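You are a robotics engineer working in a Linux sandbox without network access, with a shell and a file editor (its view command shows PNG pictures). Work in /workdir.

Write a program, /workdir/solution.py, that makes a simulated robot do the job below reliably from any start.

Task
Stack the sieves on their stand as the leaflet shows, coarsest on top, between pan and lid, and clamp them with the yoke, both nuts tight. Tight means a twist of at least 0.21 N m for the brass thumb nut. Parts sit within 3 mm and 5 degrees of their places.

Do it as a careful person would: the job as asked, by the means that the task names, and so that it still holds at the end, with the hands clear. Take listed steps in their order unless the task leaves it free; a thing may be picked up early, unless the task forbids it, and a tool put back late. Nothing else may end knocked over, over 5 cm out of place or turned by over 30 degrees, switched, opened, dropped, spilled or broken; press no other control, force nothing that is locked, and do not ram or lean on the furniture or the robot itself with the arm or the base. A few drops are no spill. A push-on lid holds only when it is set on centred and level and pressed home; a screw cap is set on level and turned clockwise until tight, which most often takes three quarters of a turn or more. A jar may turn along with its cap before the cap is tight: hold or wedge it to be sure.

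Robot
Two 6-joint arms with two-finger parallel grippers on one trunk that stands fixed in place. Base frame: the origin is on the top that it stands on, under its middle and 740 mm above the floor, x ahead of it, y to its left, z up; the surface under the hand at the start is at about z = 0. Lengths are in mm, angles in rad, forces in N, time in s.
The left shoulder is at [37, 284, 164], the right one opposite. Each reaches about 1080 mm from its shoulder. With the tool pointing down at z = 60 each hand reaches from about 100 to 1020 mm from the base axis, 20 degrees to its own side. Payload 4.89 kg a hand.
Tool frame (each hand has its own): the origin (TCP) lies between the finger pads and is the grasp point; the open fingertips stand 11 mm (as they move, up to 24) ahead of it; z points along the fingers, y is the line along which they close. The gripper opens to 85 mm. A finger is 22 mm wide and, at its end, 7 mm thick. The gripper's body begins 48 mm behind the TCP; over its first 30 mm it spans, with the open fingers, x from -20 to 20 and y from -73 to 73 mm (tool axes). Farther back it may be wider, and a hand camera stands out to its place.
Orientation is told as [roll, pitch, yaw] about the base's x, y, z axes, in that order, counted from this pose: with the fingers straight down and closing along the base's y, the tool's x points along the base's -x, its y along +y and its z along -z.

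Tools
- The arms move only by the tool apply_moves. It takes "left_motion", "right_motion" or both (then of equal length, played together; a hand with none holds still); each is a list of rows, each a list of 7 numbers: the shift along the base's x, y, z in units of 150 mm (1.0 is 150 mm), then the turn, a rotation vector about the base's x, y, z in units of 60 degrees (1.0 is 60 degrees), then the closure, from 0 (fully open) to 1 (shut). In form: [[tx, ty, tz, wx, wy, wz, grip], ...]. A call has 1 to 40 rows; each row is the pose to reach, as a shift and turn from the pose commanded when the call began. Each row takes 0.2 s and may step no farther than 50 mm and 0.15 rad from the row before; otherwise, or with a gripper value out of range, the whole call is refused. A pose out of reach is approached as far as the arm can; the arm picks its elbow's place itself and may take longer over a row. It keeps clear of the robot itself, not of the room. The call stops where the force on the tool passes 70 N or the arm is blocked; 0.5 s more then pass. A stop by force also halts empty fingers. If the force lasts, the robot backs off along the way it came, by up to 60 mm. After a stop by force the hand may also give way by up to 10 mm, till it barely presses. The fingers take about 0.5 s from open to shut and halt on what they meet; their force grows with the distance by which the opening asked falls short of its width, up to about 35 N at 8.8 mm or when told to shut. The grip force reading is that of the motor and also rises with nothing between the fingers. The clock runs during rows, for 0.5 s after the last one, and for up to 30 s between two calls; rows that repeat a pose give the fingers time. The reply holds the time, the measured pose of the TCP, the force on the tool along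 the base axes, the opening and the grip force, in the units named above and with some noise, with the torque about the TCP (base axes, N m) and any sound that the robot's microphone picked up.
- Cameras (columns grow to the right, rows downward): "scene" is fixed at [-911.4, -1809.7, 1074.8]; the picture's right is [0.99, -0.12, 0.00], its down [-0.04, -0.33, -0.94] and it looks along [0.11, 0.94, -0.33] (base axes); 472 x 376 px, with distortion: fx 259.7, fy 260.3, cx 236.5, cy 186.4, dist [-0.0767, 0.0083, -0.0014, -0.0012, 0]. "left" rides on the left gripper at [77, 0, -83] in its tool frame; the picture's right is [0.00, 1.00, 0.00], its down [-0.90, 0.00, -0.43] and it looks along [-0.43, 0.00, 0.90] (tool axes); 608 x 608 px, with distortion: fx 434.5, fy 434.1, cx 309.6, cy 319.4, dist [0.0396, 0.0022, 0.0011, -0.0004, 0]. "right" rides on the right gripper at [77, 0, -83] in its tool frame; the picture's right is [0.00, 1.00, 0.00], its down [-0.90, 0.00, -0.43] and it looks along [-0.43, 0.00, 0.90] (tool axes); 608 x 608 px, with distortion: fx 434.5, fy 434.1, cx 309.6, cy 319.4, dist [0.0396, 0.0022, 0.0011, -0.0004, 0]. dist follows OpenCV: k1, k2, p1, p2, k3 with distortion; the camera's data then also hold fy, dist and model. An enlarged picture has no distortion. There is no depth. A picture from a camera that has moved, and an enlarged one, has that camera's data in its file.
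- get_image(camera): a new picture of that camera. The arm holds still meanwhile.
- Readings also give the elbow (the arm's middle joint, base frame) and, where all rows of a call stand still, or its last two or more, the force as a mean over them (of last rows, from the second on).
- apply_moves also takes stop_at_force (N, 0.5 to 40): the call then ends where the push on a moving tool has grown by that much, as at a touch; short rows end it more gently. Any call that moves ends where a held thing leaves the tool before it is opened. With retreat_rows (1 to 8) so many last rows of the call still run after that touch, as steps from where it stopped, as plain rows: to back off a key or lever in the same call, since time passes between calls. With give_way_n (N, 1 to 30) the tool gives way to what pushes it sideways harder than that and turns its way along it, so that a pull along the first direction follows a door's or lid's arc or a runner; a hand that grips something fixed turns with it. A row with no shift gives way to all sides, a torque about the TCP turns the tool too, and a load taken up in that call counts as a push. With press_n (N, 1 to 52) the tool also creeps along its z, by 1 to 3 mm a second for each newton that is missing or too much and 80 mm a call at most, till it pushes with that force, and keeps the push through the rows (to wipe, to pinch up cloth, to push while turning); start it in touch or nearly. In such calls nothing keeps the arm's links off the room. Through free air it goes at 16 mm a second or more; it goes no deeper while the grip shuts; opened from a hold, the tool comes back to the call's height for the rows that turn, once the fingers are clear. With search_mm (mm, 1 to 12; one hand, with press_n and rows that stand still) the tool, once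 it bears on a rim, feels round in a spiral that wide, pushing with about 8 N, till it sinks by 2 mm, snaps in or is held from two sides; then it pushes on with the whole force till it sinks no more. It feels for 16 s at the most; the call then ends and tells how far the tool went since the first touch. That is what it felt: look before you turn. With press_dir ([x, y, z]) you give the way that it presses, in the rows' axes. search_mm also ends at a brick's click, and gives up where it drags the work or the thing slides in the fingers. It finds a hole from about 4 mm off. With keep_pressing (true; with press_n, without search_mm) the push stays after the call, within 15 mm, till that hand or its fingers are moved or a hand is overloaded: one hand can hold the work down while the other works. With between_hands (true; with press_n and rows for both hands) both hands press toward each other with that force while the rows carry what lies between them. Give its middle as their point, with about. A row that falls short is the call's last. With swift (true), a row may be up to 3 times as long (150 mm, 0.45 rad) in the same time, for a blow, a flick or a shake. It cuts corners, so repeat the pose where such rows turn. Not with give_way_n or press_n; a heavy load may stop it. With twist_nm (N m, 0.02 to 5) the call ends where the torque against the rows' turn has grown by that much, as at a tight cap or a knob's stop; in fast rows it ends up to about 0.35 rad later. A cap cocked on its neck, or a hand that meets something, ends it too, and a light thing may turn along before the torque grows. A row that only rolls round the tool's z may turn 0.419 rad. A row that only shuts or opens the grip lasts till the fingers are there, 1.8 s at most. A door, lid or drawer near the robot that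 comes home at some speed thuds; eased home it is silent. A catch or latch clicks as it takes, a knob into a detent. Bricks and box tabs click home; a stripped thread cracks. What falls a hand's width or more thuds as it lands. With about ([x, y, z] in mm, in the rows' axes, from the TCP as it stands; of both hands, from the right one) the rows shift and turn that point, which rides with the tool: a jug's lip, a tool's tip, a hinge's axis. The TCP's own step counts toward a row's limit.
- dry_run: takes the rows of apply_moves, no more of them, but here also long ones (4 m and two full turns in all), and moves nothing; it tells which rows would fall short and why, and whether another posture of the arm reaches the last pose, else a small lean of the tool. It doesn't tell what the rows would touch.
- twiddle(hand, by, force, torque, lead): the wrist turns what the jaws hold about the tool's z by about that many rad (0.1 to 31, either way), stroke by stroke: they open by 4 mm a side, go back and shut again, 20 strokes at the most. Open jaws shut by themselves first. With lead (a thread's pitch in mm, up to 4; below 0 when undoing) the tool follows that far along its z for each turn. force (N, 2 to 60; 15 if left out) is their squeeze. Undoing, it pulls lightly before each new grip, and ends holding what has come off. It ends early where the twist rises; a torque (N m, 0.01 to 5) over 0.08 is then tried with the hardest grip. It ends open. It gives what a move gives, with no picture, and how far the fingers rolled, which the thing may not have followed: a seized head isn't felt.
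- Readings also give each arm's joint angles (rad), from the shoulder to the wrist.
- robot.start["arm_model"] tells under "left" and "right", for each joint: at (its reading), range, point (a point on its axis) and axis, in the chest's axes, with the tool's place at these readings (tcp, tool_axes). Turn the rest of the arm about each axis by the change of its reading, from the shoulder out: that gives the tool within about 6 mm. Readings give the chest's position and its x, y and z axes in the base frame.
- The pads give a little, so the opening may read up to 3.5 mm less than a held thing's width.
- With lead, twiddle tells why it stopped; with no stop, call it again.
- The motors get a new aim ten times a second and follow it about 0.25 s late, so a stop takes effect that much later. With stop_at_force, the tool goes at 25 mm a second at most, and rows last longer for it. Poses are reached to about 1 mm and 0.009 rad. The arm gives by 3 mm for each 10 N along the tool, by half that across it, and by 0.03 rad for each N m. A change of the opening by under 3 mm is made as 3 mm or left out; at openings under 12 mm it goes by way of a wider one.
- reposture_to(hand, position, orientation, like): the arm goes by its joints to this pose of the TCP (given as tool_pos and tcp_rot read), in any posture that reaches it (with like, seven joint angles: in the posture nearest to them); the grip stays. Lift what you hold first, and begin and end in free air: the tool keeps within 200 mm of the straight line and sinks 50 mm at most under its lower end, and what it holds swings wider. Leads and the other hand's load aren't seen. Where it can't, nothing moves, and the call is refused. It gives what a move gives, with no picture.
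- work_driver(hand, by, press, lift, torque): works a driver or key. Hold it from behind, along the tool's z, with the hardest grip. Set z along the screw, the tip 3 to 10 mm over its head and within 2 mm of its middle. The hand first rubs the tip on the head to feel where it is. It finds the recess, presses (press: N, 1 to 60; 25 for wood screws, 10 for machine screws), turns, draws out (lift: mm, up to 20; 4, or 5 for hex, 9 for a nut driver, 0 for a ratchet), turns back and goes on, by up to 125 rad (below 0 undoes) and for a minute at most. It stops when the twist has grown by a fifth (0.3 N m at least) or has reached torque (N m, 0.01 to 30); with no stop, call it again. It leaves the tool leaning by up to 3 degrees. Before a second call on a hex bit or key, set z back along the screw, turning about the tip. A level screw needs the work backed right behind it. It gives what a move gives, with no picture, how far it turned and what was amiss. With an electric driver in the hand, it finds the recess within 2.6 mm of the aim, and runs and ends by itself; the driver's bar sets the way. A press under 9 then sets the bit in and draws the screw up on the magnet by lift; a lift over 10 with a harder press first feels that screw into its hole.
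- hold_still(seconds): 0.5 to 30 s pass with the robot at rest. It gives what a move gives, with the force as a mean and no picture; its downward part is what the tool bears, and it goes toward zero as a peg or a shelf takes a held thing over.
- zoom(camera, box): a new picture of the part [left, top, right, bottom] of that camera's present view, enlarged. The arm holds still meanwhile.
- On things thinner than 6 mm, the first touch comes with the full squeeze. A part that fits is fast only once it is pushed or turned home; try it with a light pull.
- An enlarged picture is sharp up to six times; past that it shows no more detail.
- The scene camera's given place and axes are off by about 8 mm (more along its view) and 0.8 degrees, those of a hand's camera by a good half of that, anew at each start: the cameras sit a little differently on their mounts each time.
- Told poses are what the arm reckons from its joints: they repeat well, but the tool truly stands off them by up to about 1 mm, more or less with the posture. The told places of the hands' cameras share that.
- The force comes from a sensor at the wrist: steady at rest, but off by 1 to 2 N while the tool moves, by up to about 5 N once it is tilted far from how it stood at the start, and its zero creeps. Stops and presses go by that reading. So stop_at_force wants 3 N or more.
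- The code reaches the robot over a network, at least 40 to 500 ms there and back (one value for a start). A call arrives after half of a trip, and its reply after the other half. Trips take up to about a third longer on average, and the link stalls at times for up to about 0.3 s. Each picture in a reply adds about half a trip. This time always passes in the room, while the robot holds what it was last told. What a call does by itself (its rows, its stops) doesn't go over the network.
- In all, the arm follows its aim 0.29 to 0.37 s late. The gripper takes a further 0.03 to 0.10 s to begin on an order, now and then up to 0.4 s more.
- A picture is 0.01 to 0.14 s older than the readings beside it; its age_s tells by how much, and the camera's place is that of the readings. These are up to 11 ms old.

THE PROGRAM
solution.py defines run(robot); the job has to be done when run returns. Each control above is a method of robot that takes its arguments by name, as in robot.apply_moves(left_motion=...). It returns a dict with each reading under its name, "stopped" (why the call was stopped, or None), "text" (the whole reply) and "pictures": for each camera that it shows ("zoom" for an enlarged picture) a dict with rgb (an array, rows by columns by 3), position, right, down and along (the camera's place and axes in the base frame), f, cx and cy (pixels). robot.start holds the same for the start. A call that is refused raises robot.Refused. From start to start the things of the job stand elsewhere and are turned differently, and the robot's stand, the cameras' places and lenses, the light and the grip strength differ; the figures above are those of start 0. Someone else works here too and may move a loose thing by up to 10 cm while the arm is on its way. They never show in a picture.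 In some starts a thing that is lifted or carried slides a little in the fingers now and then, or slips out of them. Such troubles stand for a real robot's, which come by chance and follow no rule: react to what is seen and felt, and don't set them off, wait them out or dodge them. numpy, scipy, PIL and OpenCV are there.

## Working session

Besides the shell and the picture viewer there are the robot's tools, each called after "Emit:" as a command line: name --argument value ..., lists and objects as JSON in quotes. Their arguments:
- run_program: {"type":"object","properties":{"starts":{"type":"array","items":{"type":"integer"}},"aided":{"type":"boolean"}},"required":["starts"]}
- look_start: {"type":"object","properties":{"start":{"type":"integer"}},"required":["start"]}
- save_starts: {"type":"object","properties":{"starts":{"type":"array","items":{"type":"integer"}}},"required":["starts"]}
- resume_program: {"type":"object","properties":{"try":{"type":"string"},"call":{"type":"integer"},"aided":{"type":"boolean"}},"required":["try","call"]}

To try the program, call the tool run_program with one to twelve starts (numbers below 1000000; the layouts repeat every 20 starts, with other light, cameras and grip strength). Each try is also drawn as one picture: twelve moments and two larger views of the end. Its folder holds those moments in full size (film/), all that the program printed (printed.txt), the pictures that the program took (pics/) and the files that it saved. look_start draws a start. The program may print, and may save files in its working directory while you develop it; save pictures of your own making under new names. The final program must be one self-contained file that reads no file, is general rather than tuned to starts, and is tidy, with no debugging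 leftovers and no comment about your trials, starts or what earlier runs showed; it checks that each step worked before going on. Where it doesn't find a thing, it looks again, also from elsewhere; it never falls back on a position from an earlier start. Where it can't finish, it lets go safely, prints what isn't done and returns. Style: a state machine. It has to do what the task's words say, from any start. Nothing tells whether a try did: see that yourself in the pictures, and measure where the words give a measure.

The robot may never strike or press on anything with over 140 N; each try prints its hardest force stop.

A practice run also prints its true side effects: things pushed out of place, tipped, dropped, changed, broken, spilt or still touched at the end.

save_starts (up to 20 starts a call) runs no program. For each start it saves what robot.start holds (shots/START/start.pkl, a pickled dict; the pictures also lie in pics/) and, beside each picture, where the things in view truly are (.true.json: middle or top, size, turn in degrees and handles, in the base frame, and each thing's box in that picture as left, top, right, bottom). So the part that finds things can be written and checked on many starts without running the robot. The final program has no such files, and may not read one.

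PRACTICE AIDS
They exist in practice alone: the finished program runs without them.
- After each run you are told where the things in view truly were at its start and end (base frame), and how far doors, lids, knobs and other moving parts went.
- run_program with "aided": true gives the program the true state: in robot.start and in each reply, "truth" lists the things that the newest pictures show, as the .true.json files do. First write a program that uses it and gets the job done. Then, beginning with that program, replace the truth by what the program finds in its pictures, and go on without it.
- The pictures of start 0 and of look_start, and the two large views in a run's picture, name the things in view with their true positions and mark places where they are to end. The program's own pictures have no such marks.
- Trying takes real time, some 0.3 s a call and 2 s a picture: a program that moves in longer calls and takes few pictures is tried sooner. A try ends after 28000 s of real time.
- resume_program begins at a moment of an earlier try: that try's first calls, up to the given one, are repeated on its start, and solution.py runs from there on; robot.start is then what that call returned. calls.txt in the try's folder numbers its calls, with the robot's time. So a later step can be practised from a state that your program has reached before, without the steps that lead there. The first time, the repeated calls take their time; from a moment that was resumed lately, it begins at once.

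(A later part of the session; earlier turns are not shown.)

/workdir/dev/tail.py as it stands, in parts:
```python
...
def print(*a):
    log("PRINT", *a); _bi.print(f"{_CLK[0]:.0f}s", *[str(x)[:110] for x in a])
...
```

Emit:
run_program --starts '[210,211,212,213,214,215,216,217,218,219]'

```text
start 210: the program ran to its end; ended at 945 s after 471 calls; force stops 0; side effects: none; picture: runs/051_start210/film.png
truly, at the start (base frame, mm): sieve stand middle [317.0, -34.0, 112.0], turned -92.0 degrees; receiver pan middle [325.0, -236.0, 22.0], turned -91.0 degrees; green sieve middle [459.0, -237.0, 22.0], turned -104.0 degrees; red sieve middle [437.0, 167.0, 22.0], turned -69.0 degrees; black sieve middle [297.0, 303.0, 22.0], turned -52.0 degrees; sieve lid middle [458.0, -373.0, 23.0], turned -91.0 degrees; clamp yoke middle [232.0, -303.0, 17.0], turned -91.0 degrees; sieve stack leaflet middle [647.0, -5.0, 133.0], turned -88.0 degrees; sieve clamp tray middle [363.0, -304.0, 6.0], turned -91.0 degrees; sieve tray middle [365.0, 235.0, 5.0], turned -90.0 degrees
truly, at the end (base frame, mm): sieve stand middle [317.0, -34.0, 112.0], turned -92.0 degrees; receiver pan middle [317.0, -33.0, 40.0], turned -43.0 degrees; blue sieve middle [317.0, -34.0, 67.0], turned -92.0 degrees; green sieve middle [317.0, -33.0, 94.0], turned -91.0 degrees; yellow sieve middle [318.0, -33.0, 121.0], turned -92.0 degrees; red sieve middle [318.0, -33.0, 148.0], turned -90.0 degrees; black sieve middle [317.0, -33.0, 175.0], turned -93.0 degrees; sieve lid middle [317.0, -33.0, 203.0], turned -44.0 degrees; clamp yoke middle [317.0, -33.0, 202.0], turned -92.0 degrees; sieve clamp tray middle [363.0, -304.0, 6.0], turned -91.0 degrees
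truly, parts that move: card tray right outer wall turns from 90 (shut) to 0 (open) degrees: 0 at the start, 0 to 0 on the way, 0 at the end; card tray right inner wall turns from 90 (shut) to 0 (open) degrees: 0 at the start, 0 to 0 on the way, 0 at the end
The stack is built and clamped; the nuts hold 0.33 and 0.30 N m.

start 211: the program ran to its end; ended at 978 s after 482 calls; force stops 0; side effects: none; picture: runs/051_start211/film.png
truly, at the start (base frame, mm): sieve stand middle [319.0, -33.0, 112.0], turned -94.0 degrees; receiver pan middle [327.0, -247.0, 22.0], turned -90.0 degrees; blue sieve middle [442.0, 316.0, 22.0], turned -120.0 degrees; green sieve middle [461.0, -247.0, 22.0], turned -103.0 degrees; yellow sieve middle [301.0, 181.0, 22.0], turned -86.0 degrees; red sieve middle [441.0, 180.0, 22.0], turned -69.0 degrees; black sieve middle [302.0, 317.0, 22.0], turned -52.0 degrees; sieve lid middle [461.0, -383.0, 23.0], turned -90.0 degrees; clamp yoke middle [234.0, -315.0, 17.0], turned -90.0 degrees; sieve tray middle [370.0, 248.0, 5.0], turned -90.0 degrees; sieve stack leaflet middle [651.0, 11.0, 133.0], turned -92.0 degrees; sieve clamp tray middle [365.0, -315.0, 6.0], turned -90.0 degrees
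truly, at the end (base frame, mm): sieve stand middle [319.0, -33.0, 112.0], turned -94.0 degrees; receiver pan middle [318.0, -33.0, 40.0], turned -45.0 degrees; blue sieve middle [318.0, -33.0, 67.0], turned -92.0 degrees; green sieve middle [319.0, -33.0, 94.0], turned -95.0 degrees; yellow sieve middle [319.0, -33.0, 121.0], turned -94.0 degrees; red sieve middle [319.0, -33.0, 148.0], turned -93.0 degrees; black sieve middle [319.0, -33.0, 175.0], turned -95.0 degrees; clamp yoke middle [319.0, -32.0, 202.0], turned -94.0 degrees; sieve clamp tray middle [365.0, -315.0, 6.0], turned -90.0 degrees; sieve tray middle [370.0, 248.0, 5.0], turned -90.0 degrees
truly, parts that move: card tray right outer wall turns from 90 (shut) to 0 (open) degrees: 0 at the start, 0 to 0 on the way, 0 at the end; card tray right back ear turns from 90 (shut) to 0 (open) degrees: 0 at the start, 0 to 0 on the way, 0 at the end; card tray right inner wall turns from 90 (shut) to 0 (open) degrees: 0 at the start, 0 to 0 on the way, 0 at the end
inspect: the black sieve sits 1.5 mm and 4 degrees off
carry: the move was stopped in row 3 (right hand): the held thing left the tool; the commanded pose is now the measured one
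The stack is built and clamped; the nuts hold 0.38 and 0.41 N m.

start 212: the program ran to its end; ended at 889 s after 476 calls; force stops 0; side effects: none; picture: runs/051_start212/film.png
truly, at the start (base frame, mm): sieve stand middle [313.0, -30.0, 112.0], turned -93.0 degrees; receiver pan middle [332.0, -235.0, 22.0], turned -90.0 degrees; blue sieve middle [437.0, 303.0, 22.0], turned -120.0 degrees; green sieve middle [466.0, -236.0, 22.0], turned -103.0 degrees; yellow sieve middle [297.0, 167.0, 22.0], turned -86.0 degrees; red sieve middle [437.0, 167.0, 22.0], turned -69.0 degrees; black sieve middle [297.0, 303.0, 22.0], turned -52.0 degrees; sieve lid middle [465.0, -372.0, 23.0], turned -90.0 degrees; clamp yoke middle [239.0, -302.0, 17.0], turned -90.0 degrees; sieve stack leaflet middle [658.0, -87.0, 133.0], turned -91.0 degrees; sieve clamp tray middle [370.0, -303.0, 6.0], turned -90.0 degrees; sieve tray middle [365.0, 235.0, 5.0], turned -90.0 degrees
truly, at the end (base frame, mm): sieve stand middle [313.0, -30.0, 112.0], turned -93.0 degrees; receiver pan middle [313.0, -30.0, 40.0], turned -44.0 degrees; blue sieve middle [313.0, -30.0, 67.0], turned -93.0 degrees; green sieve middle [314.0, -30.0, 94.0], turned -92.0 degrees; yellow sieve middle [314.0, -30.0, 121.0], turned -91.0 degrees; red sieve middle [314.0, -30.0, 148.0], turned -93.0 degrees; black sieve middle [314.0, -30.0, 175.0], turned -93.0 degrees; clamp yoke middle [313.0, -30.0, 202.0], turned -93.0 degrees; sieve clamp tray middle [370.0, -303.0, 6.0], turned -90.0 degrees
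truly, parts that move: card tray right outer wall turns from 90 (shut) to 0 (open) degrees: 0 at the start, 0 to 0 on the way, 0 at the end; card tray right inner wall turns from 90 (shut) to 0 (open) degrees: 0 at the start, 0 to 0 on the way, 0 at the end
carry: the move was stopped in row 3 (right hand): the held thing left the tool; the commanded pose is now the measured one
The stack is built and clamped; the nuts hold 0.38 and 0.40 N m.

start 213: the program ran to its end; ended at 868 s after 427 calls; force stops 0; side effects: none; picture: runs/051_start213/film.png
truly, at the start (base frame, mm): sieve stand middle [255.0, 10.0, 112.0], turned -90.0 degrees; receiver pan middle [277.0, -197.0, 22.0], turned -90.0 degrees; green sieve middle [411.0, -197.0, 22.0], turned -103.0 degrees; yellow sieve middle [245.0, 208.0, 22.0], turned -87.0 degrees; red sieve middle [385.0, 207.0, 22.0], turned -70.0 degrees; black sieve middle [247.0, 344.0, 22.0], turned -53.0 degrees; sieve lid middle [411.0, -333.0, 23.0], turned -90.0 degrees; clamp yoke middle [184.0, -265.0, 17.0], turned -90.0 degrees; sieve stack leaflet middle [606.0, 48.0, 133.0], turned -92.0 degrees; sieve clamp tray middle [315.0, -265.0, 6.0], turned -90.0 degrees; sieve tray middle [314.0, 276.0, 5.0], turned -91.0 degrees
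truly, at the end (base frame, mm): sieve stand middle [255.0, 10.0, 112.0], turned -90.0 degrees; receiver pan middle [255.0, 10.0, 40.0], turned -41.0 degrees; blue sieve middle [255.0, 10.0, 67.0], turned -91.0 degrees; green sieve middle [255.0, 10.0, 94.0], turned -89.0 degrees; yellow sieve middle [256.0, 10.0, 121.0], turned -91.0 degrees; red sieve middle [255.0, 10.0, 148.0], turned -89.0 degrees; black sieve middle [255.0, 10.0, 175.0], turned -89.0 degrees; sieve lid middle [255.0, 10.0, 203.0], turned -30.0 degrees; clamp yoke middle [255.0, 9.0, 202.0], turned -90.0 degrees; sieve tray middle [314.0, 276.0, 5.0], turned -91.0 degrees; sieve clamp tray middle [315.0, -265.0, 6.0], turned -90.0 degrees
truly, parts that move: card tray right inner wall turns from 90 (shut) to 0 (open) degrees: 0 at the start, 0 to 0 on the way, 0 at the end
The stack is built and clamped; the nuts hold 0.59 and 0.43 N m.

start 214: the program ran to its end; ended at 908 s after 514 calls; force stops 0; side effects: none; picture: runs/051_start214/film.png
truly, at the start (base frame, mm): sieve stand middle [314.0, -34.0, 112.0], turned -85.0 degrees; receiver pan middle [321.0, -261.0, 22.0], turned -89.0 degrees; blue sieve middle [437.0, 303.0, 22.0], turned -120.0 degrees; green sieve middle [455.0, -259.0, 22.0], turned -102.0 degrees; red sieve middle [437.0, 167.0, 22.0], turned -69.0 degrees; black sieve middle [297.0, 303.0, 22.0], turned -52.0 degrees; sieve lid middle [456.0, -395.0, 23.0], turned -89.0 degrees; clamp yoke middle [229.0, -330.0, 17.0], turned -89.0 degrees; sieve stack leaflet middle [646.0, -40.0, 133.0], turned -88.0 degrees; sieve clamp tray middle [360.0, -328.0, 6.0], turned -89.0 degrees; sieve tray middle [365.0, 235.0, 5.0], turned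 -90.0 degrees
truly, at the end (base frame, mm): sieve stand middle [314.0, -34.0, 112.0], turned -86.0 degrees; receiver pan middle [314.0, -34.0, 40.0], turned -39.0 degrees; blue sieve middle [313.0, -34.0, 67.0], turned -84.0 degrees; green sieve middle [313.0, -34.0, 94.0], turned -86.0 degrees; yellow sieve middle [314.0, -34.0, 121.0], turned -85.0 degrees; red sieve middle [314.0, -34.0, 148.0], turned -86.0 degrees; black sieve middle [314.0, -35.0, 175.0], turned -85.0 degrees; sieve lid middle [314.0, -35.0, 203.0], turned -37.0 degrees; clamp yoke middle [314.0, -35.0, 202.0], turned -86.0 degrees; brass thumb nut middle [319.0, -106.0, 216.0], turned -12.0 degrees; brass thumb nut middle [308.0, 37.0, 216.0], turned 33.0 degrees; sieve clamp tray middle [360.0, -328.0, 6.0], turned -89.0 degrees
truly, parts that move: card tray right outer wall turns from 90 (shut) to 0 (open) degrees: 0 at the start, 0 to 0 on the way, 0 at the end; card tray right inner wall turns from 90 (shut) to 0 (open) degrees: 0 at the start, 0 to 0 on the way, 0 at the end
The stack is built and clamped; the nuts hold 0.37 and 0.43 N m.

start 215: the program ran to its end; ended at 975 s after 509 calls; force stops 0; side effects: none; picture: runs/051_start215/film.png
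truly, at the start (base frame, mm): sieve stand middle [315.0, -51.0, 112.0], turned -94.0 degrees; receiver pan middle [327.0, -247.0, 22.0], turned -90.0 degrees; blue sieve middle [437.0, 303.0, 22.0], turned -120.0 degrees; green sieve middle [461.0, -247.0, 22.0], turned -103.0 degrees; yellow sieve middle [297.0, 167.0, 22.0], turned -86.0 degrees; red sieve middle [437.0, 167.0, 22.0], turned -69.0 degrees; sieve lid middle [461.0, -383.0, 23.0], turned -90.0 degrees; clamp yoke middle [234.0, -315.0, 17.0], turned -90.0 degrees; sieve stack leaflet middle [651.0, -45.0, 133.0], turned -86.0 degrees; sieve tray middle [365.0, 235.0, 5.0], turned -90.0 degrees; sieve clamp tray middle [365.0, -315.0, 6.0], turned -90.0 degrees
truly, at the end (base frame, mm): sieve stand middle [315.0, -51.0, 112.0], turned -94.0 degrees; receiver pan middle [316.0, -51.0, 40.0], turned -53.0 degrees; blue sieve middle [316.0, -51.0, 67.0], turned -94.0 degrees; green sieve middle [316.0, -51.0, 94.0], turned -93.0 degrees; yellow sieve middle [315.0, -51.0, 121.0], turned -95.0 degrees; red sieve middle [316.0, -51.0, 148.0], turned -92.0 degrees; black sieve middle [316.0, -51.0, 175.0], turned -94.0 degrees; sieve lid middle [316.0, -51.0, 203.0], turned -34.0 degrees; clamp yoke middle [315.0, -51.0, 202.0], turned 86.0 degrees; brass thumb nut middle [320.0, 21.0, 216.0], turned 18.0 degrees; sieve clamp tray middle [365.0, -315.0, 6.0], turned -90.0 degrees
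truly, parts that move: card tray right front ear turns from 90 (shut) to 0 (open) degrees: 0 at the start, 0 to 0 on the way, 0 at the end; card tray right outer wall turns from 90 (shut) to 0 (open) degrees: 0 at the start, 0 to 0 on the way, 0 at the end; card tray right back ear turns from 90 (shut) to 0 (open) degrees: 0 at the start, 0 to 0 on the way, 0 at the end; card tray right inner wall turns from 90 (shut) to 0 (open) degrees: 0 at the start, 0 to 0 on the way, 0 at the end
carry: the move was stopped in row 3 (left hand): the held thing left the tool; the commanded pose is now the measured one
approach: the yellow sieve isn't where it was
carry: the move was stopped in row 8 (right hand): the held thing left the tool; the commanded pose is now the measured one
The stack is built and clamped; the nuts hold 0.36 and 0.36 N m.

start 216: the program ran to its end; ended at 1069 s after 466 calls; force stops 0; side effects: none; picture: runs/051_start216/film.png
truly, at the start (base frame, mm): sieve stand middle [305.0, -40.0, 112.0], turned -90.0 degrees; receiver pan middle [328.0, -253.0, 22.0], turned -91.0 degrees; blue sieve middle [437.0, 303.0, 22.0], turned -120.0 degrees; green sieve middle [462.0, -255.0, 22.0], turned -104.0 degrees; yellow sieve middle [297.0, 167.0, 22.0], turned -86.0 degrees; red sieve middle [437.0, 167.0, 22.0], turned -69.0 degrees; black sieve middle [297.0, 303.0, 22.0], turned -52.0 degrees; sieve lid middle [471.0, -410.0, 23.0], turned -50.0 degrees; clamp yoke middle [234.0, -319.0, 17.0], turned -91.0 degrees; sieve stack leaflet middle [640.0, -40.0, 133.0], turned -90.0 degrees; sieve clamp tray middle [365.0, -321.0, 6.0], turned -91.0 degrees; sieve tray middle [365.0, 235.0, 5.0], turned -90.0 degrees
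truly, at the end (base frame, mm): sieve stand middle [305.0, -40.0, 112.0], turned -90.0 degrees; receiver pan middle [305.0, -40.0, 40.0], turned 12.0 degrees; blue sieve middle [305.0, -40.0, 67.0], turned -89.0 degrees; green sieve middle [306.0, -40.0, 94.0], turned -91.0 degrees; yellow sieve middle [306.0, -40.0, 121.0], turned -87.0 degrees; red sieve middle [306.0, -40.0, 148.0], turned -89.0 degrees; black sieve middle [306.0, -40.0, 175.0], turned -89.0 degrees; sieve lid middle [306.0, -41.0, 203.0], turned 9.0 degrees; clamp yoke middle [305.0, -40.0, 202.0], turned -90.0 degrees; sieve clamp tray middle [365.0, -322.0, 6.0], turned -91.0 degrees
truly, parts that move: card tray right inner wall turns from 90 (shut) to 0 (open) degrees: 0 at the start, 0 to 0 on the way, 0 at the end
carry: the pan has slid too far in the fingers
The stack is built and clamped; the nuts hold 0.36 and 0.36 N m.

start 217: the program ran to its end; ended at 1247 s after 601 calls; force stops 0; side effects: none; picture: runs/051_start217/film.png
truly, at the start (base frame, mm): sieve stand middle [317.0, -32.0, 112.0], turned -86.0 degrees; blue sieve middle [437.0, 303.0, 22.0], turned -120.0 degrees; green sieve middle [461.0, -247.0, 22.0], turned -103.0 degrees; yellow sieve middle [292.0, 154.0, 22.0], turned 2.0 degrees; red sieve middle [437.0, 167.0, 22.0], turned -69.0 degrees; black sieve middle [297.0, 303.0, 22.0], turned -52.0 degrees; sieve lid middle [461.0, -383.0, 23.0], turned -90.0 degrees; sieve stack leaflet middle [659.0, -27.0, 133.0], turned -88.0 degrees; sieve clamp tray middle [365.0, -315.0, 6.0], turned -90.0 degrees; sieve tray middle [365.0, 235.0, 5.0], turned -90.0 degrees
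truly, at the end (base frame, mm): sieve stand middle [316.0, -32.0, 112.0], turned -86.0 degrees; receiver pan middle [317.0, -32.0, 40.0], turned -23.0 degrees; blue sieve middle [317.0, -32.0, 67.0], turned -86.0 degrees; green sieve middle [317.0, -32.0, 94.0], turned -86.0 degrees; yellow sieve middle [317.0, -32.0, 121.0], turned -87.0 degrees; red sieve middle [317.0, -32.0, 148.0], turned -85.0 degrees; black sieve middle [317.0, -32.0, 175.0], turned -86.0 degrees; clamp yoke middle [316.0, -32.0, 202.0], turned -86.0 degrees; brass thumb nut middle [311.0, 40.0, 216.0], turned 3.0 degrees; sieve clamp tray middle [365.0, -315.0, 6.0], turned -90.0 degrees
truly, parts that move: second window handle turns from 0 (shut) to 90 (open) degrees: 0 at the start, 0 to 0 on the way, 0 at the end
approach: the lid isn't where it was
measure_twists: the second nut holds only 0.26 N m
The stack is built and clamped; the nuts hold 0.32 and 0.30 N m.

start 218: the program ran to its end; ended at 1042 s after 486 calls; force stops 0; side effects: none; picture: runs/051_start218/film.png
truly, at the start (base frame, mm): sieve stand middle [305.0, -40.0, 112.0], turned -90.0 degrees; receiver pan middle [327.0, -249.0, 22.0], turned -91.0 degrees; blue sieve middle [437.0, 303.0, 22.0], turned -120.0 degrees; green sieve middle [461.0, -252.0, 22.0], turned -104.0 degrees; yellow sieve middle [297.0, 167.0, 22.0], turned -86.0 degrees; red sieve middle [437.0, 167.0, 22.0], turned -69.0 degrees; black sieve middle [297.0, 303.0, 22.0], turned -52.0 degrees; sieve lid middle [457.0, -388.0, 23.0], turned -91.0 degrees; clamp yoke middle [232.0, -315.0, 17.0], turned -91.0 degrees; sieve stack leaflet middle [647.0, -55.0, 133.0], turned -90.0 degrees; sieve clamp tray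 middle [363.0, -318.0, 6.0], turned -91.0 degrees; sieve tray middle [365.0, 235.0, 5.0], turned -90.0 degrees
truly, at the end (base frame, mm): sieve stand middle [305.0, -40.0, 112.0], turned -90.0 degrees; receiver pan middle [305.0, -40.0, 40.0], turned 16.0 degrees; blue sieve middle [305.0, -40.0, 67.0], turned -90.0 degrees; green sieve middle [305.0, -40.0, 94.0], turned -90.0 degrees; yellow sieve middle [305.0, -40.0, 121.0], turned -90.0 degrees; red sieve middle [305.0, -40.0, 148.0], turned -88.0 degrees; black sieve middle [305.0, -40.0, 175.0], turned -91.0 degrees; clamp yoke middle [305.0, -40.0, 202.0], turned -90.0 degrees; sieve clamp tray middle [363.0, -318.0, 6.0], turned -91.0 degrees
truly, parts that move: card tray right inner wall turns from 90 (shut) to 0 (open) degrees: 0 at the start, 0 to 0 on the way, 0 at the end
carry: the move was stopped in row 4 (right hand): the held thing left the tool; the commanded pose is now the measured one
grip: the fingers closed to 0.0 mm, not on the second nut
The stack is built and clamped; the nuts hold 0.36 and 0.43 N m.

start 219: the program ran to its end; ended at 955 s after 481 calls; force stops 0; side effects: none; picture: runs/051_start219/film.png
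truly, at the start (base frame, mm): sieve stand middle [305.0, -40.0, 112.0], turned -90.0 degrees; receiver pan middle [322.0, -238.0, 22.0], turned -88.0 degrees; blue sieve middle [446.0, 323.0, 22.0], turned -88.0 degrees; green sieve middle [456.0, -233.0, 22.0], turned -101.0 degrees; yellow sieve middle [299.0, 180.0, 22.0], turned -86.0 degrees; red sieve middle [439.0, 179.0, 22.0], turned -69.0 degrees; black sieve middle [300.0, 316.0, 22.0], turned -52.0 degrees; sieve lid middle [461.0, -369.0, 23.0], turned -88.0 degrees; clamp yoke middle [231.0, -310.0, 17.0], turned -88.0 degrees; sieve stack leaflet middle [648.0, -21.0, 133.0], turned -88.0 degrees; sieve clamp tray middle [362.0, -305.0, 6.0], turned -88.0 degrees; sieve tray middle [368.0, 248.0, 5.0], turned -90.0 degrees
truly, at the end (base frame, mm): sieve stand middle [305.0, -40.0, 112.0], turned -90.0 degrees; receiver pan middle [305.0, -40.0, 40.0], turned -52.0 degrees; blue sieve middle [305.0, -40.0, 67.0], turned -88.0 degrees; green sieve middle [305.0, -40.0, 94.0], turned -90.0 degrees; yellow sieve middle [305.0, -40.0, 121.0], turned -90.0 degrees; red sieve middle [306.0, -40.0, 148.0], turned -88.0 degrees; black sieve middle [306.0, -40.0, 175.0], turned -91.0 degrees; sieve lid middle [306.0, -40.0, 203.0], turned -40.0 degrees; clamp yoke middle [305.0, -40.0, 202.0], turned -90.0 degrees; sieve clamp tray middle [362.0, -305.0, 6.0], turned -88.0 degrees; sieve tray middle [368.0, 248.0, 5.0], turned -90.0 degrees
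truly, parts that move: card tray right front ear turns from 90 (shut) to 0 (open) degrees: 0 at the start, 0 to 0 on the way, 0 at the end; card tray right outer wall turns from 90 (shut) to 0 (open) degrees: 0 at the start, 0 to 0 on the way, 0 at the end; card tray right back ear turns from 90 (shut) to 0 (open) degrees: 0 at the start, 0 to 0 on the way, 0 at the end; card tray right inner wall turns from 90 (shut) to 0 (open) degrees: 0 at the start, 0 to 0 on the way, 0 at the end
The stack is built and clamped; the nuts hold 0.35 and 0.33 N m.
```

```bash
cd /workdir && cat dev/ends.py; python3 dev/ends.py 051; ls runs/051_start210/film runs/051_start210/pics | tail -22
```

```text
import glob,sys,cv2,numpy as np
ims=[]
for d in sorted(glob.glob(f'/workdir/runs/{sys.argv[1]}_*')):
    for f in sorted(glob.glob(d+'/pics/*.png'))[-2:]:
        im=cv2.resize(cv2.imread(f)[120:560,84:524],(300,300),interpolation=cv2.INTER_AREA); cv2.putText(im,d[-3:],(4,20),0,0.7,(0,0,0),2); ims.append(im)
c=6 if len(ims)>20 else 4
ims+=[ims[0]*0]*(-len(ims)%c)
cv2.imwrite('/workdir/pics/ends.png',np.vstack([np.hstack(ims[i:i+c]) for i in range(0,len(ims),c)]))
399_right.json
399_right.png
401_zoom.json
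401_zoom.png
403_right.json
403_right.png
413_right.json
413_right.png
420_right.json
420_right.png
422_right.json
422_right.png
429_right.json
429_right.png
435_right.json
435_right.png
442_right.json
442_right.png
446_right.json
446_right.png
487_right.json
487_right.png
```

View /workdir/pics/ends.png

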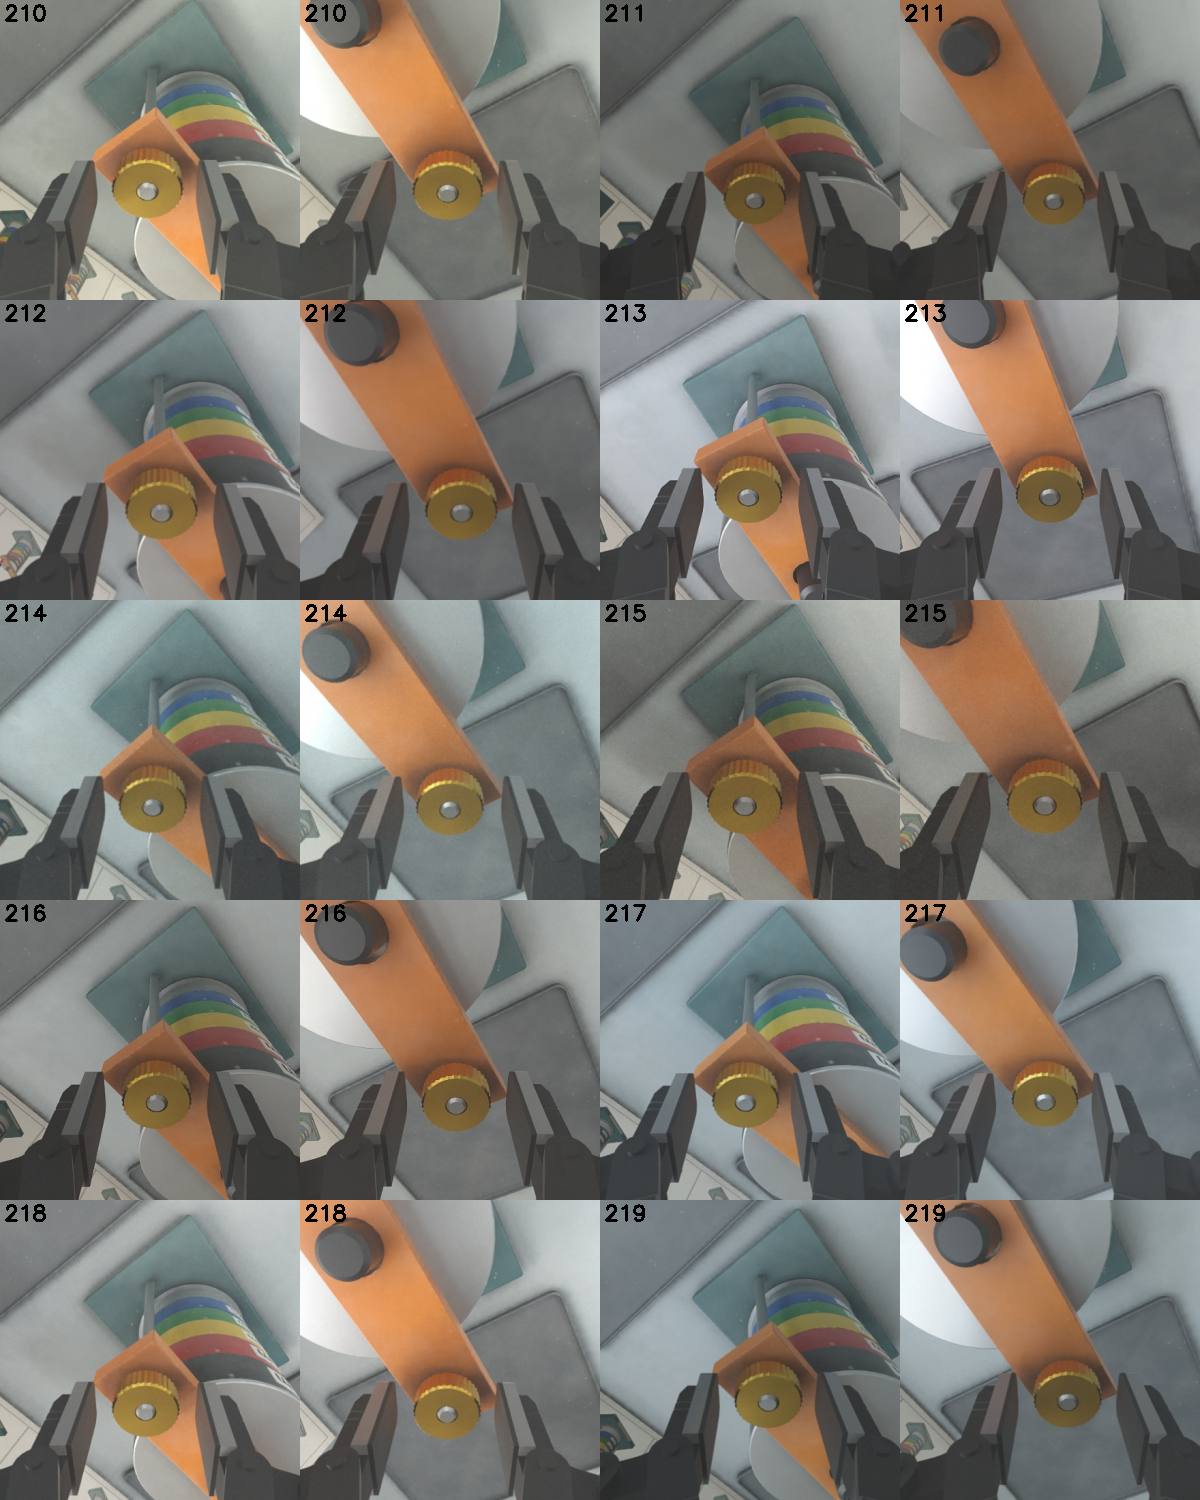

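```bash
cd /workdir && cat > solution.py <<'EOF'
def run(robot):
    h = "right" if robot.start["right_tool_pos"][2] < robot.start["left_tool_pos"][2] else "left"
    robot.apply_moves(**{h + "_motion": [[0, 0, k * 0.15, 0, 0, 0, 0.5] for k in range(1, 8)]})
    truth = robot.get_image(camera=h).get("truth", [])
    for t in truth.get("things", []) if isinstance(truth, dict) else truth:
        if any(w in t["name"] for w in ("lid", "nut", "stand")):
            print(t["name"], t["centre"], "tilt", t["tilt"])
EOF
for s in 211 212 217 218; do echo $s $(tail -n 4 runs/051_start$s/calls.txt | tr '\n' ';'); done
```

```text
211 479 971.7 s apply_moves;480 972.9 s apply_moves;481 974.1 s apply_moves;482 977.8 s apply_moves;
212 473 882.9 s apply_moves;474 884.0 s apply_moves;475 885.1 s apply_moves;476 888.5 s apply_moves;
217 598 1241.4 s apply_moves;599 1242.4 s apply_moves;600 1243.4 s apply_moves;601 1246.9 s apply_moves;
218 483 1035.6 s apply_moves;484 1036.9 s apply_moves;485 1038.2 s apply_moves;486 1041.9 s apply_moves;
```

Emit:
resume_program --try "051_start211" --call 480 --aided true

```text
start 211: the program ran to its end; ended at 975 s after 2 calls; force stops 0; side effects: none; picture: runs/052_start211/film.png
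truly, at the start (base frame, mm): sieve stand middle [319.0, -33.0, 112.0], turned -94.0 degrees; receiver pan middle [327.0, -247.0, 22.0], turned -90.0 degrees; blue sieve middle [442.0, 316.0, 22.0], turned -120.0 degrees; green sieve middle [461.0, -247.0, 22.0], turned -103.0 degrees; yellow sieve middle [301.0, 181.0, 22.0], turned -86.0 degrees; red sieve middle [441.0, 180.0, 22.0], turned -69.0 degrees; black sieve middle [302.0, 317.0, 22.0], turned -52.0 degrees; sieve lid middle [461.0, -383.0, 23.0], turned -90.0 degrees; clamp yoke middle [234.0, -315.0, 17.0], turned -90.0 degrees; sieve tray middle [370.0, 248.0, 5.0], turned -90.0 degrees; sieve stack leaflet middle [651.0, 11.0, 133.0], turned -92.0 degrees; sieve clamp tray middle [365.0, -315.0, 6.0], turned -90.0 degrees
truly, at the end (base frame, mm): sieve stand middle [319.0, -33.0, 112.0], turned -94.0 degrees; blue sieve middle [318.0, -33.0, 67.0], turned -92.0 degrees; green sieve middle [319.0, -33.0, 94.0], turned -95.0 degrees; yellow sieve middle [319.0, -33.0, 121.0], turned -94.0 degrees; red sieve middle [319.0, -33.0, 148.0], turned -93.0 degrees; black sieve middle [319.0, -33.0, 175.0], turned -95.0 degrees; sieve lid middle [320.0, -32.0, 203.0], turned -34.0 degrees; clamp yoke middle [319.0, -32.0, 202.0], turned -94.0 degrees; brass thumb nut middle [314.0, -104.0, 216.0], turned 82.0 degrees; brass thumb nut middle [323.0, 39.0, 216.0], turned 13.0 degrees; sieve tray middle [370.0, 248.0, 5.0], turned -90.0 degrees; sieve stack leaflet middle [651.0, 11.0, 133.0], turned -92.0 degrees
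truly, parts that move: card tray right outer wall turns from 90 (shut) to 0 (open) degrees: 0 at the start, 0 to 0 on the way, 0 at the end; card tray right back ear turns from 90 (shut) to 0 (open) degrees: 0 at the start, 0 to 0 on the way, 0 at the end; card tray right inner wall turns from 90 (shut) to 0 (open) degrees: 0 at the start, 0 to 0 on the way, 0 at the end
sieve stand [319.0, -33.0, 112.0] tilt 0
sieve lid [320.0, -32.0, 203.0] tilt 0
brass thumb nut [314.0, -104.0, 216.0] tilt 0
brass thumb nut [323.0, 39.0, 216.0] tilt 0
```

Emit:
resume_program --try "051_start212" --call 474 --aided true

```text
start 212: the program ran to its end; ended at 886 s after 2 calls; force stops 0; side effects: none; picture: runs/053_start212/film.png
truly, at the start (base frame, mm): sieve stand middle [313.0, -30.0, 112.0], turned -93.0 degrees; receiver pan middle [332.0, -235.0, 22.0], turned -90.0 degrees; blue sieve middle [437.0, 303.0, 22.0], turned -120.0 degrees; green sieve middle [466.0, -236.0, 22.0], turned -103.0 degrees; yellow sieve middle [297.0, 167.0, 22.0], turned -86.0 degrees; red sieve middle [437.0, 167.0, 22.0], turned -69.0 degrees; black sieve middle [297.0, 303.0, 22.0], turned -52.0 degrees; sieve lid middle [465.0, -372.0, 23.0], turned -90.0 degrees; clamp yoke middle [239.0, -302.0, 17.0], turned -90.0 degrees; sieve stack leaflet middle [658.0, -87.0, 133.0], turned -91.0 degrees; sieve clamp tray middle [370.0, -303.0, 6.0], turned -90.0 degrees; sieve tray middle [365.0, 235.0, 5.0], turned -90.0 degrees
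truly, at the end (base frame, mm): sieve stand middle [313.0, -30.0, 112.0], turned -93.0 degrees; receiver pan middle [313.0, -30.0, 40.0], turned -44.0 degrees; blue sieve middle [313.0, -30.0, 67.0], turned -93.0 degrees; green sieve middle [314.0, -30.0, 94.0], turned -92.0 degrees; yellow sieve middle [314.0, -30.0, 121.0], turned -91.0 degrees; red sieve middle [314.0, -30.0, 148.0], turned -93.0 degrees; black sieve middle [314.0, -30.0, 175.0], turned -93.0 degrees; sieve lid middle [314.0, -30.0, 203.0], turned -46.0 degrees; clamp yoke middle [313.0, -30.0, 202.0], turned -93.0 degrees; brass thumb nut middle [309.0, -102.0, 216.0], turned 67.0 degrees; brass thumb nut middle [317.0, 42.0, 216.0], turned 9.0 degrees; sieve tray middle [365.0, 235.0, 5.0], turned -90.0 degrees
truly, parts that move: card tray right outer wall turns from 90 (shut) to 0 (open) degrees: 0 at the start, 0 to 0 on the way, 0 at the end; card tray right inner wall turns from 90 (shut) to 0 (open) degrees: 0 at the start, 0 to 0 on the way, 0 at the end
sieve stand [313.0, -30.0, 112.0] tilt 0
sieve lid [314.0, -30.0, 203.0] tilt 0
brass thumb nut [309.0, -102.0, 216.0] tilt 0
brass thumb nut [317.0, 42.0, 216.0] tilt 0
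```

Emit:
resume_program --try "051_start217" --call 599 --aided true

```text
start 217: the program ran to its end; ended at 1245 s after 2 calls; force stops 0; side effects: none; picture: runs/054_start217/film.png
truly, at the start (base frame, mm): sieve stand middle [317.0, -32.0, 112.0], turned -86.0 degrees; blue sieve middle [437.0, 303.0, 22.0], turned -120.0 degrees; green sieve middle [461.0, -247.0, 22.0], turned -103.0 degrees; yellow sieve middle [292.0, 154.0, 22.0], turned 2.0 degrees; red sieve middle [437.0, 167.0, 22.0], turned -69.0 degrees; black sieve middle [297.0, 303.0, 22.0], turned -52.0 degrees; sieve lid middle [461.0, -383.0, 23.0], turned -90.0 degrees; sieve stack leaflet middle [659.0, -27.0, 133.0], turned -88.0 degrees; sieve clamp tray middle [365.0, -315.0, 6.0], turned -90.0 degrees; sieve tray middle [365.0, 235.0, 5.0], turned -90.0 degrees
truly, at the end (base frame, mm): sieve stand middle [316.0, -32.0, 112.0], turned -86.0 degrees; receiver pan middle [317.0, -32.0, 40.0], turned -23.0 degrees; blue sieve middle [317.0, -32.0, 67.0], turned -86.0 degrees; green sieve middle [317.0, -32.0, 94.0], turned -86.0 degrees; yellow sieve middle [317.0, -32.0, 121.0], turned -87.0 degrees; red sieve middle [317.0, -32.0, 148.0], turned -85.0 degrees; black sieve middle [317.0, -32.0, 175.0], turned -86.0 degrees; sieve lid middle [317.0, -31.0, 203.0], turned -86.0 degrees; clamp yoke middle [316.0, -32.0, 202.0], turned -86.0 degrees; brass thumb nut middle [321.0, -104.0, 216.0], turned 38.0 degrees; brass thumb nut middle [311.0, 40.0, 216.0], turned 3.0 degrees; sieve tray middle [365.0, 235.0, 5.0], turned -90.0 degrees
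truly, parts that move: second window handle turns from 0 (shut) to 90 (open) degrees: 0 at the start, 0 to 0 on the way, 0 at the end
sieve stand [316.0, -32.0, 112.0] tilt 0
sieve lid [317.0, -31.0, 203.0] tilt 0
brass thumb nut [321.0, -104.0, 216.0] tilt 0
brass thumb nut [311.0, 40.0, 216.0] tilt 0
```

Emit:
resume_program --try "051_start218" --call 484 --aided true

```text
start 218: the program ran to its end; ended at 1040 s after 2 calls; force stops 0; side effects: none; picture: runs/055_start218/film.png
truly, at the start (base frame, mm): sieve stand middle [305.0, -40.0, 112.0], turned -90.0 degrees; receiver pan middle [327.0, -249.0, 22.0], turned -91.0 degrees; blue sieve middle [437.0, 303.0, 22.0], turned -120.0 degrees; green sieve middle [461.0, -252.0, 22.0], turned -104.0 degrees; yellow sieve middle [297.0, 167.0, 22.0], turned -86.0 degrees; red sieve middle [437.0, 167.0, 22.0], turned -69.0 degrees; black sieve middle [297.0, 303.0, 22.0], turned -52.0 degrees; sieve lid middle [457.0, -388.0, 23.0], turned -91.0 degrees; clamp yoke middle [232.0, -315.0, 17.0], turned -91.0 degrees; sieve stack leaflet middle [647.0, -55.0, 133.0], turned -90.0 degrees; sieve clamp tray middle [363.0, -318.0, 6.0], turned -91.0 degrees; sieve tray middle [365.0, 235.0, 5.0], turned -90.0 degrees
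truly, at the end (base frame, mm): sieve stand middle [305.0, -40.0, 112.0], turned -90.0 degrees; receiver pan middle [305.0, -40.0, 40.0], turned 16.0 degrees; blue sieve middle [305.0, -40.0, 67.0], turned -90.0 degrees; green sieve middle [305.0, -40.0, 94.0], turned -90.0 degrees; yellow sieve middle [305.0, -40.0, 121.0], turned -90.0 degrees; red sieve middle [305.0, -40.0, 148.0], turned -88.0 degrees; black sieve middle [305.0, -40.0, 175.0], turned -91.0 degrees; sieve lid middle [305.0, -40.0, 203.0], turned -36.0 degrees; clamp yoke middle [305.0, -40.0, 202.0], turned -90.0 degrees; brass thumb nut middle [305.0, -112.0, 216.0], turned 58.0 degrees; brass thumb nut middle [305.0, 32.0, 216.0], turned -36.0 degrees; sieve tray middle [365.0, 235.0, 5.0], turned -90.0 degrees
truly, parts that move: card tray right inner wall turns from 90 (shut) to 0 (open) degrees: 0 at the start, 0 to 0 on the way, 0 at the end
sieve stand [305.0, -40.0, 112.0] tilt 0
sieve lid [305.0, -40.0, 203.0] tilt 0
brass thumb nut [305.0, -112.0, 216.0] tilt 0
brass thumb nut [305.0, 32.0, 216.0] tilt 0
```

```bash
cd /workdir && cp dev/final_v8.py solution.py && md5sum solution.py runs/051_start21{0,9}/solution.py && python3 -c "import ast;ast.parse(open('solution.py').read())" && grep -n -E "open\(|truth|pickle|imwrite|np\.load|aided" solution.py; grep -n "print(" solution.py; tail -n 3 solution.py
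```

```text
cab29057ea54ea418d53752e1174c6b1  solution.py
cab29057ea54ea418d53752e1174c6b1  runs/051_start210/solution.py
cab29057ea54ea418d53752e1174c6b1  runs/051_start219/solution.py
1164:                print(f"{state.__name__}: {trouble}")
1170:                print(trouble)
1174:            print("Not done: " + ", ".join(missing))
1176:            print("The stack is built and clamped; the nuts hold {:.2f} and {:.2f} N m.".format(*self.twists))
1405:        print(f"The label of the {part.name} doesn't show.")

def run(robot):
    Job(robot).run()
```

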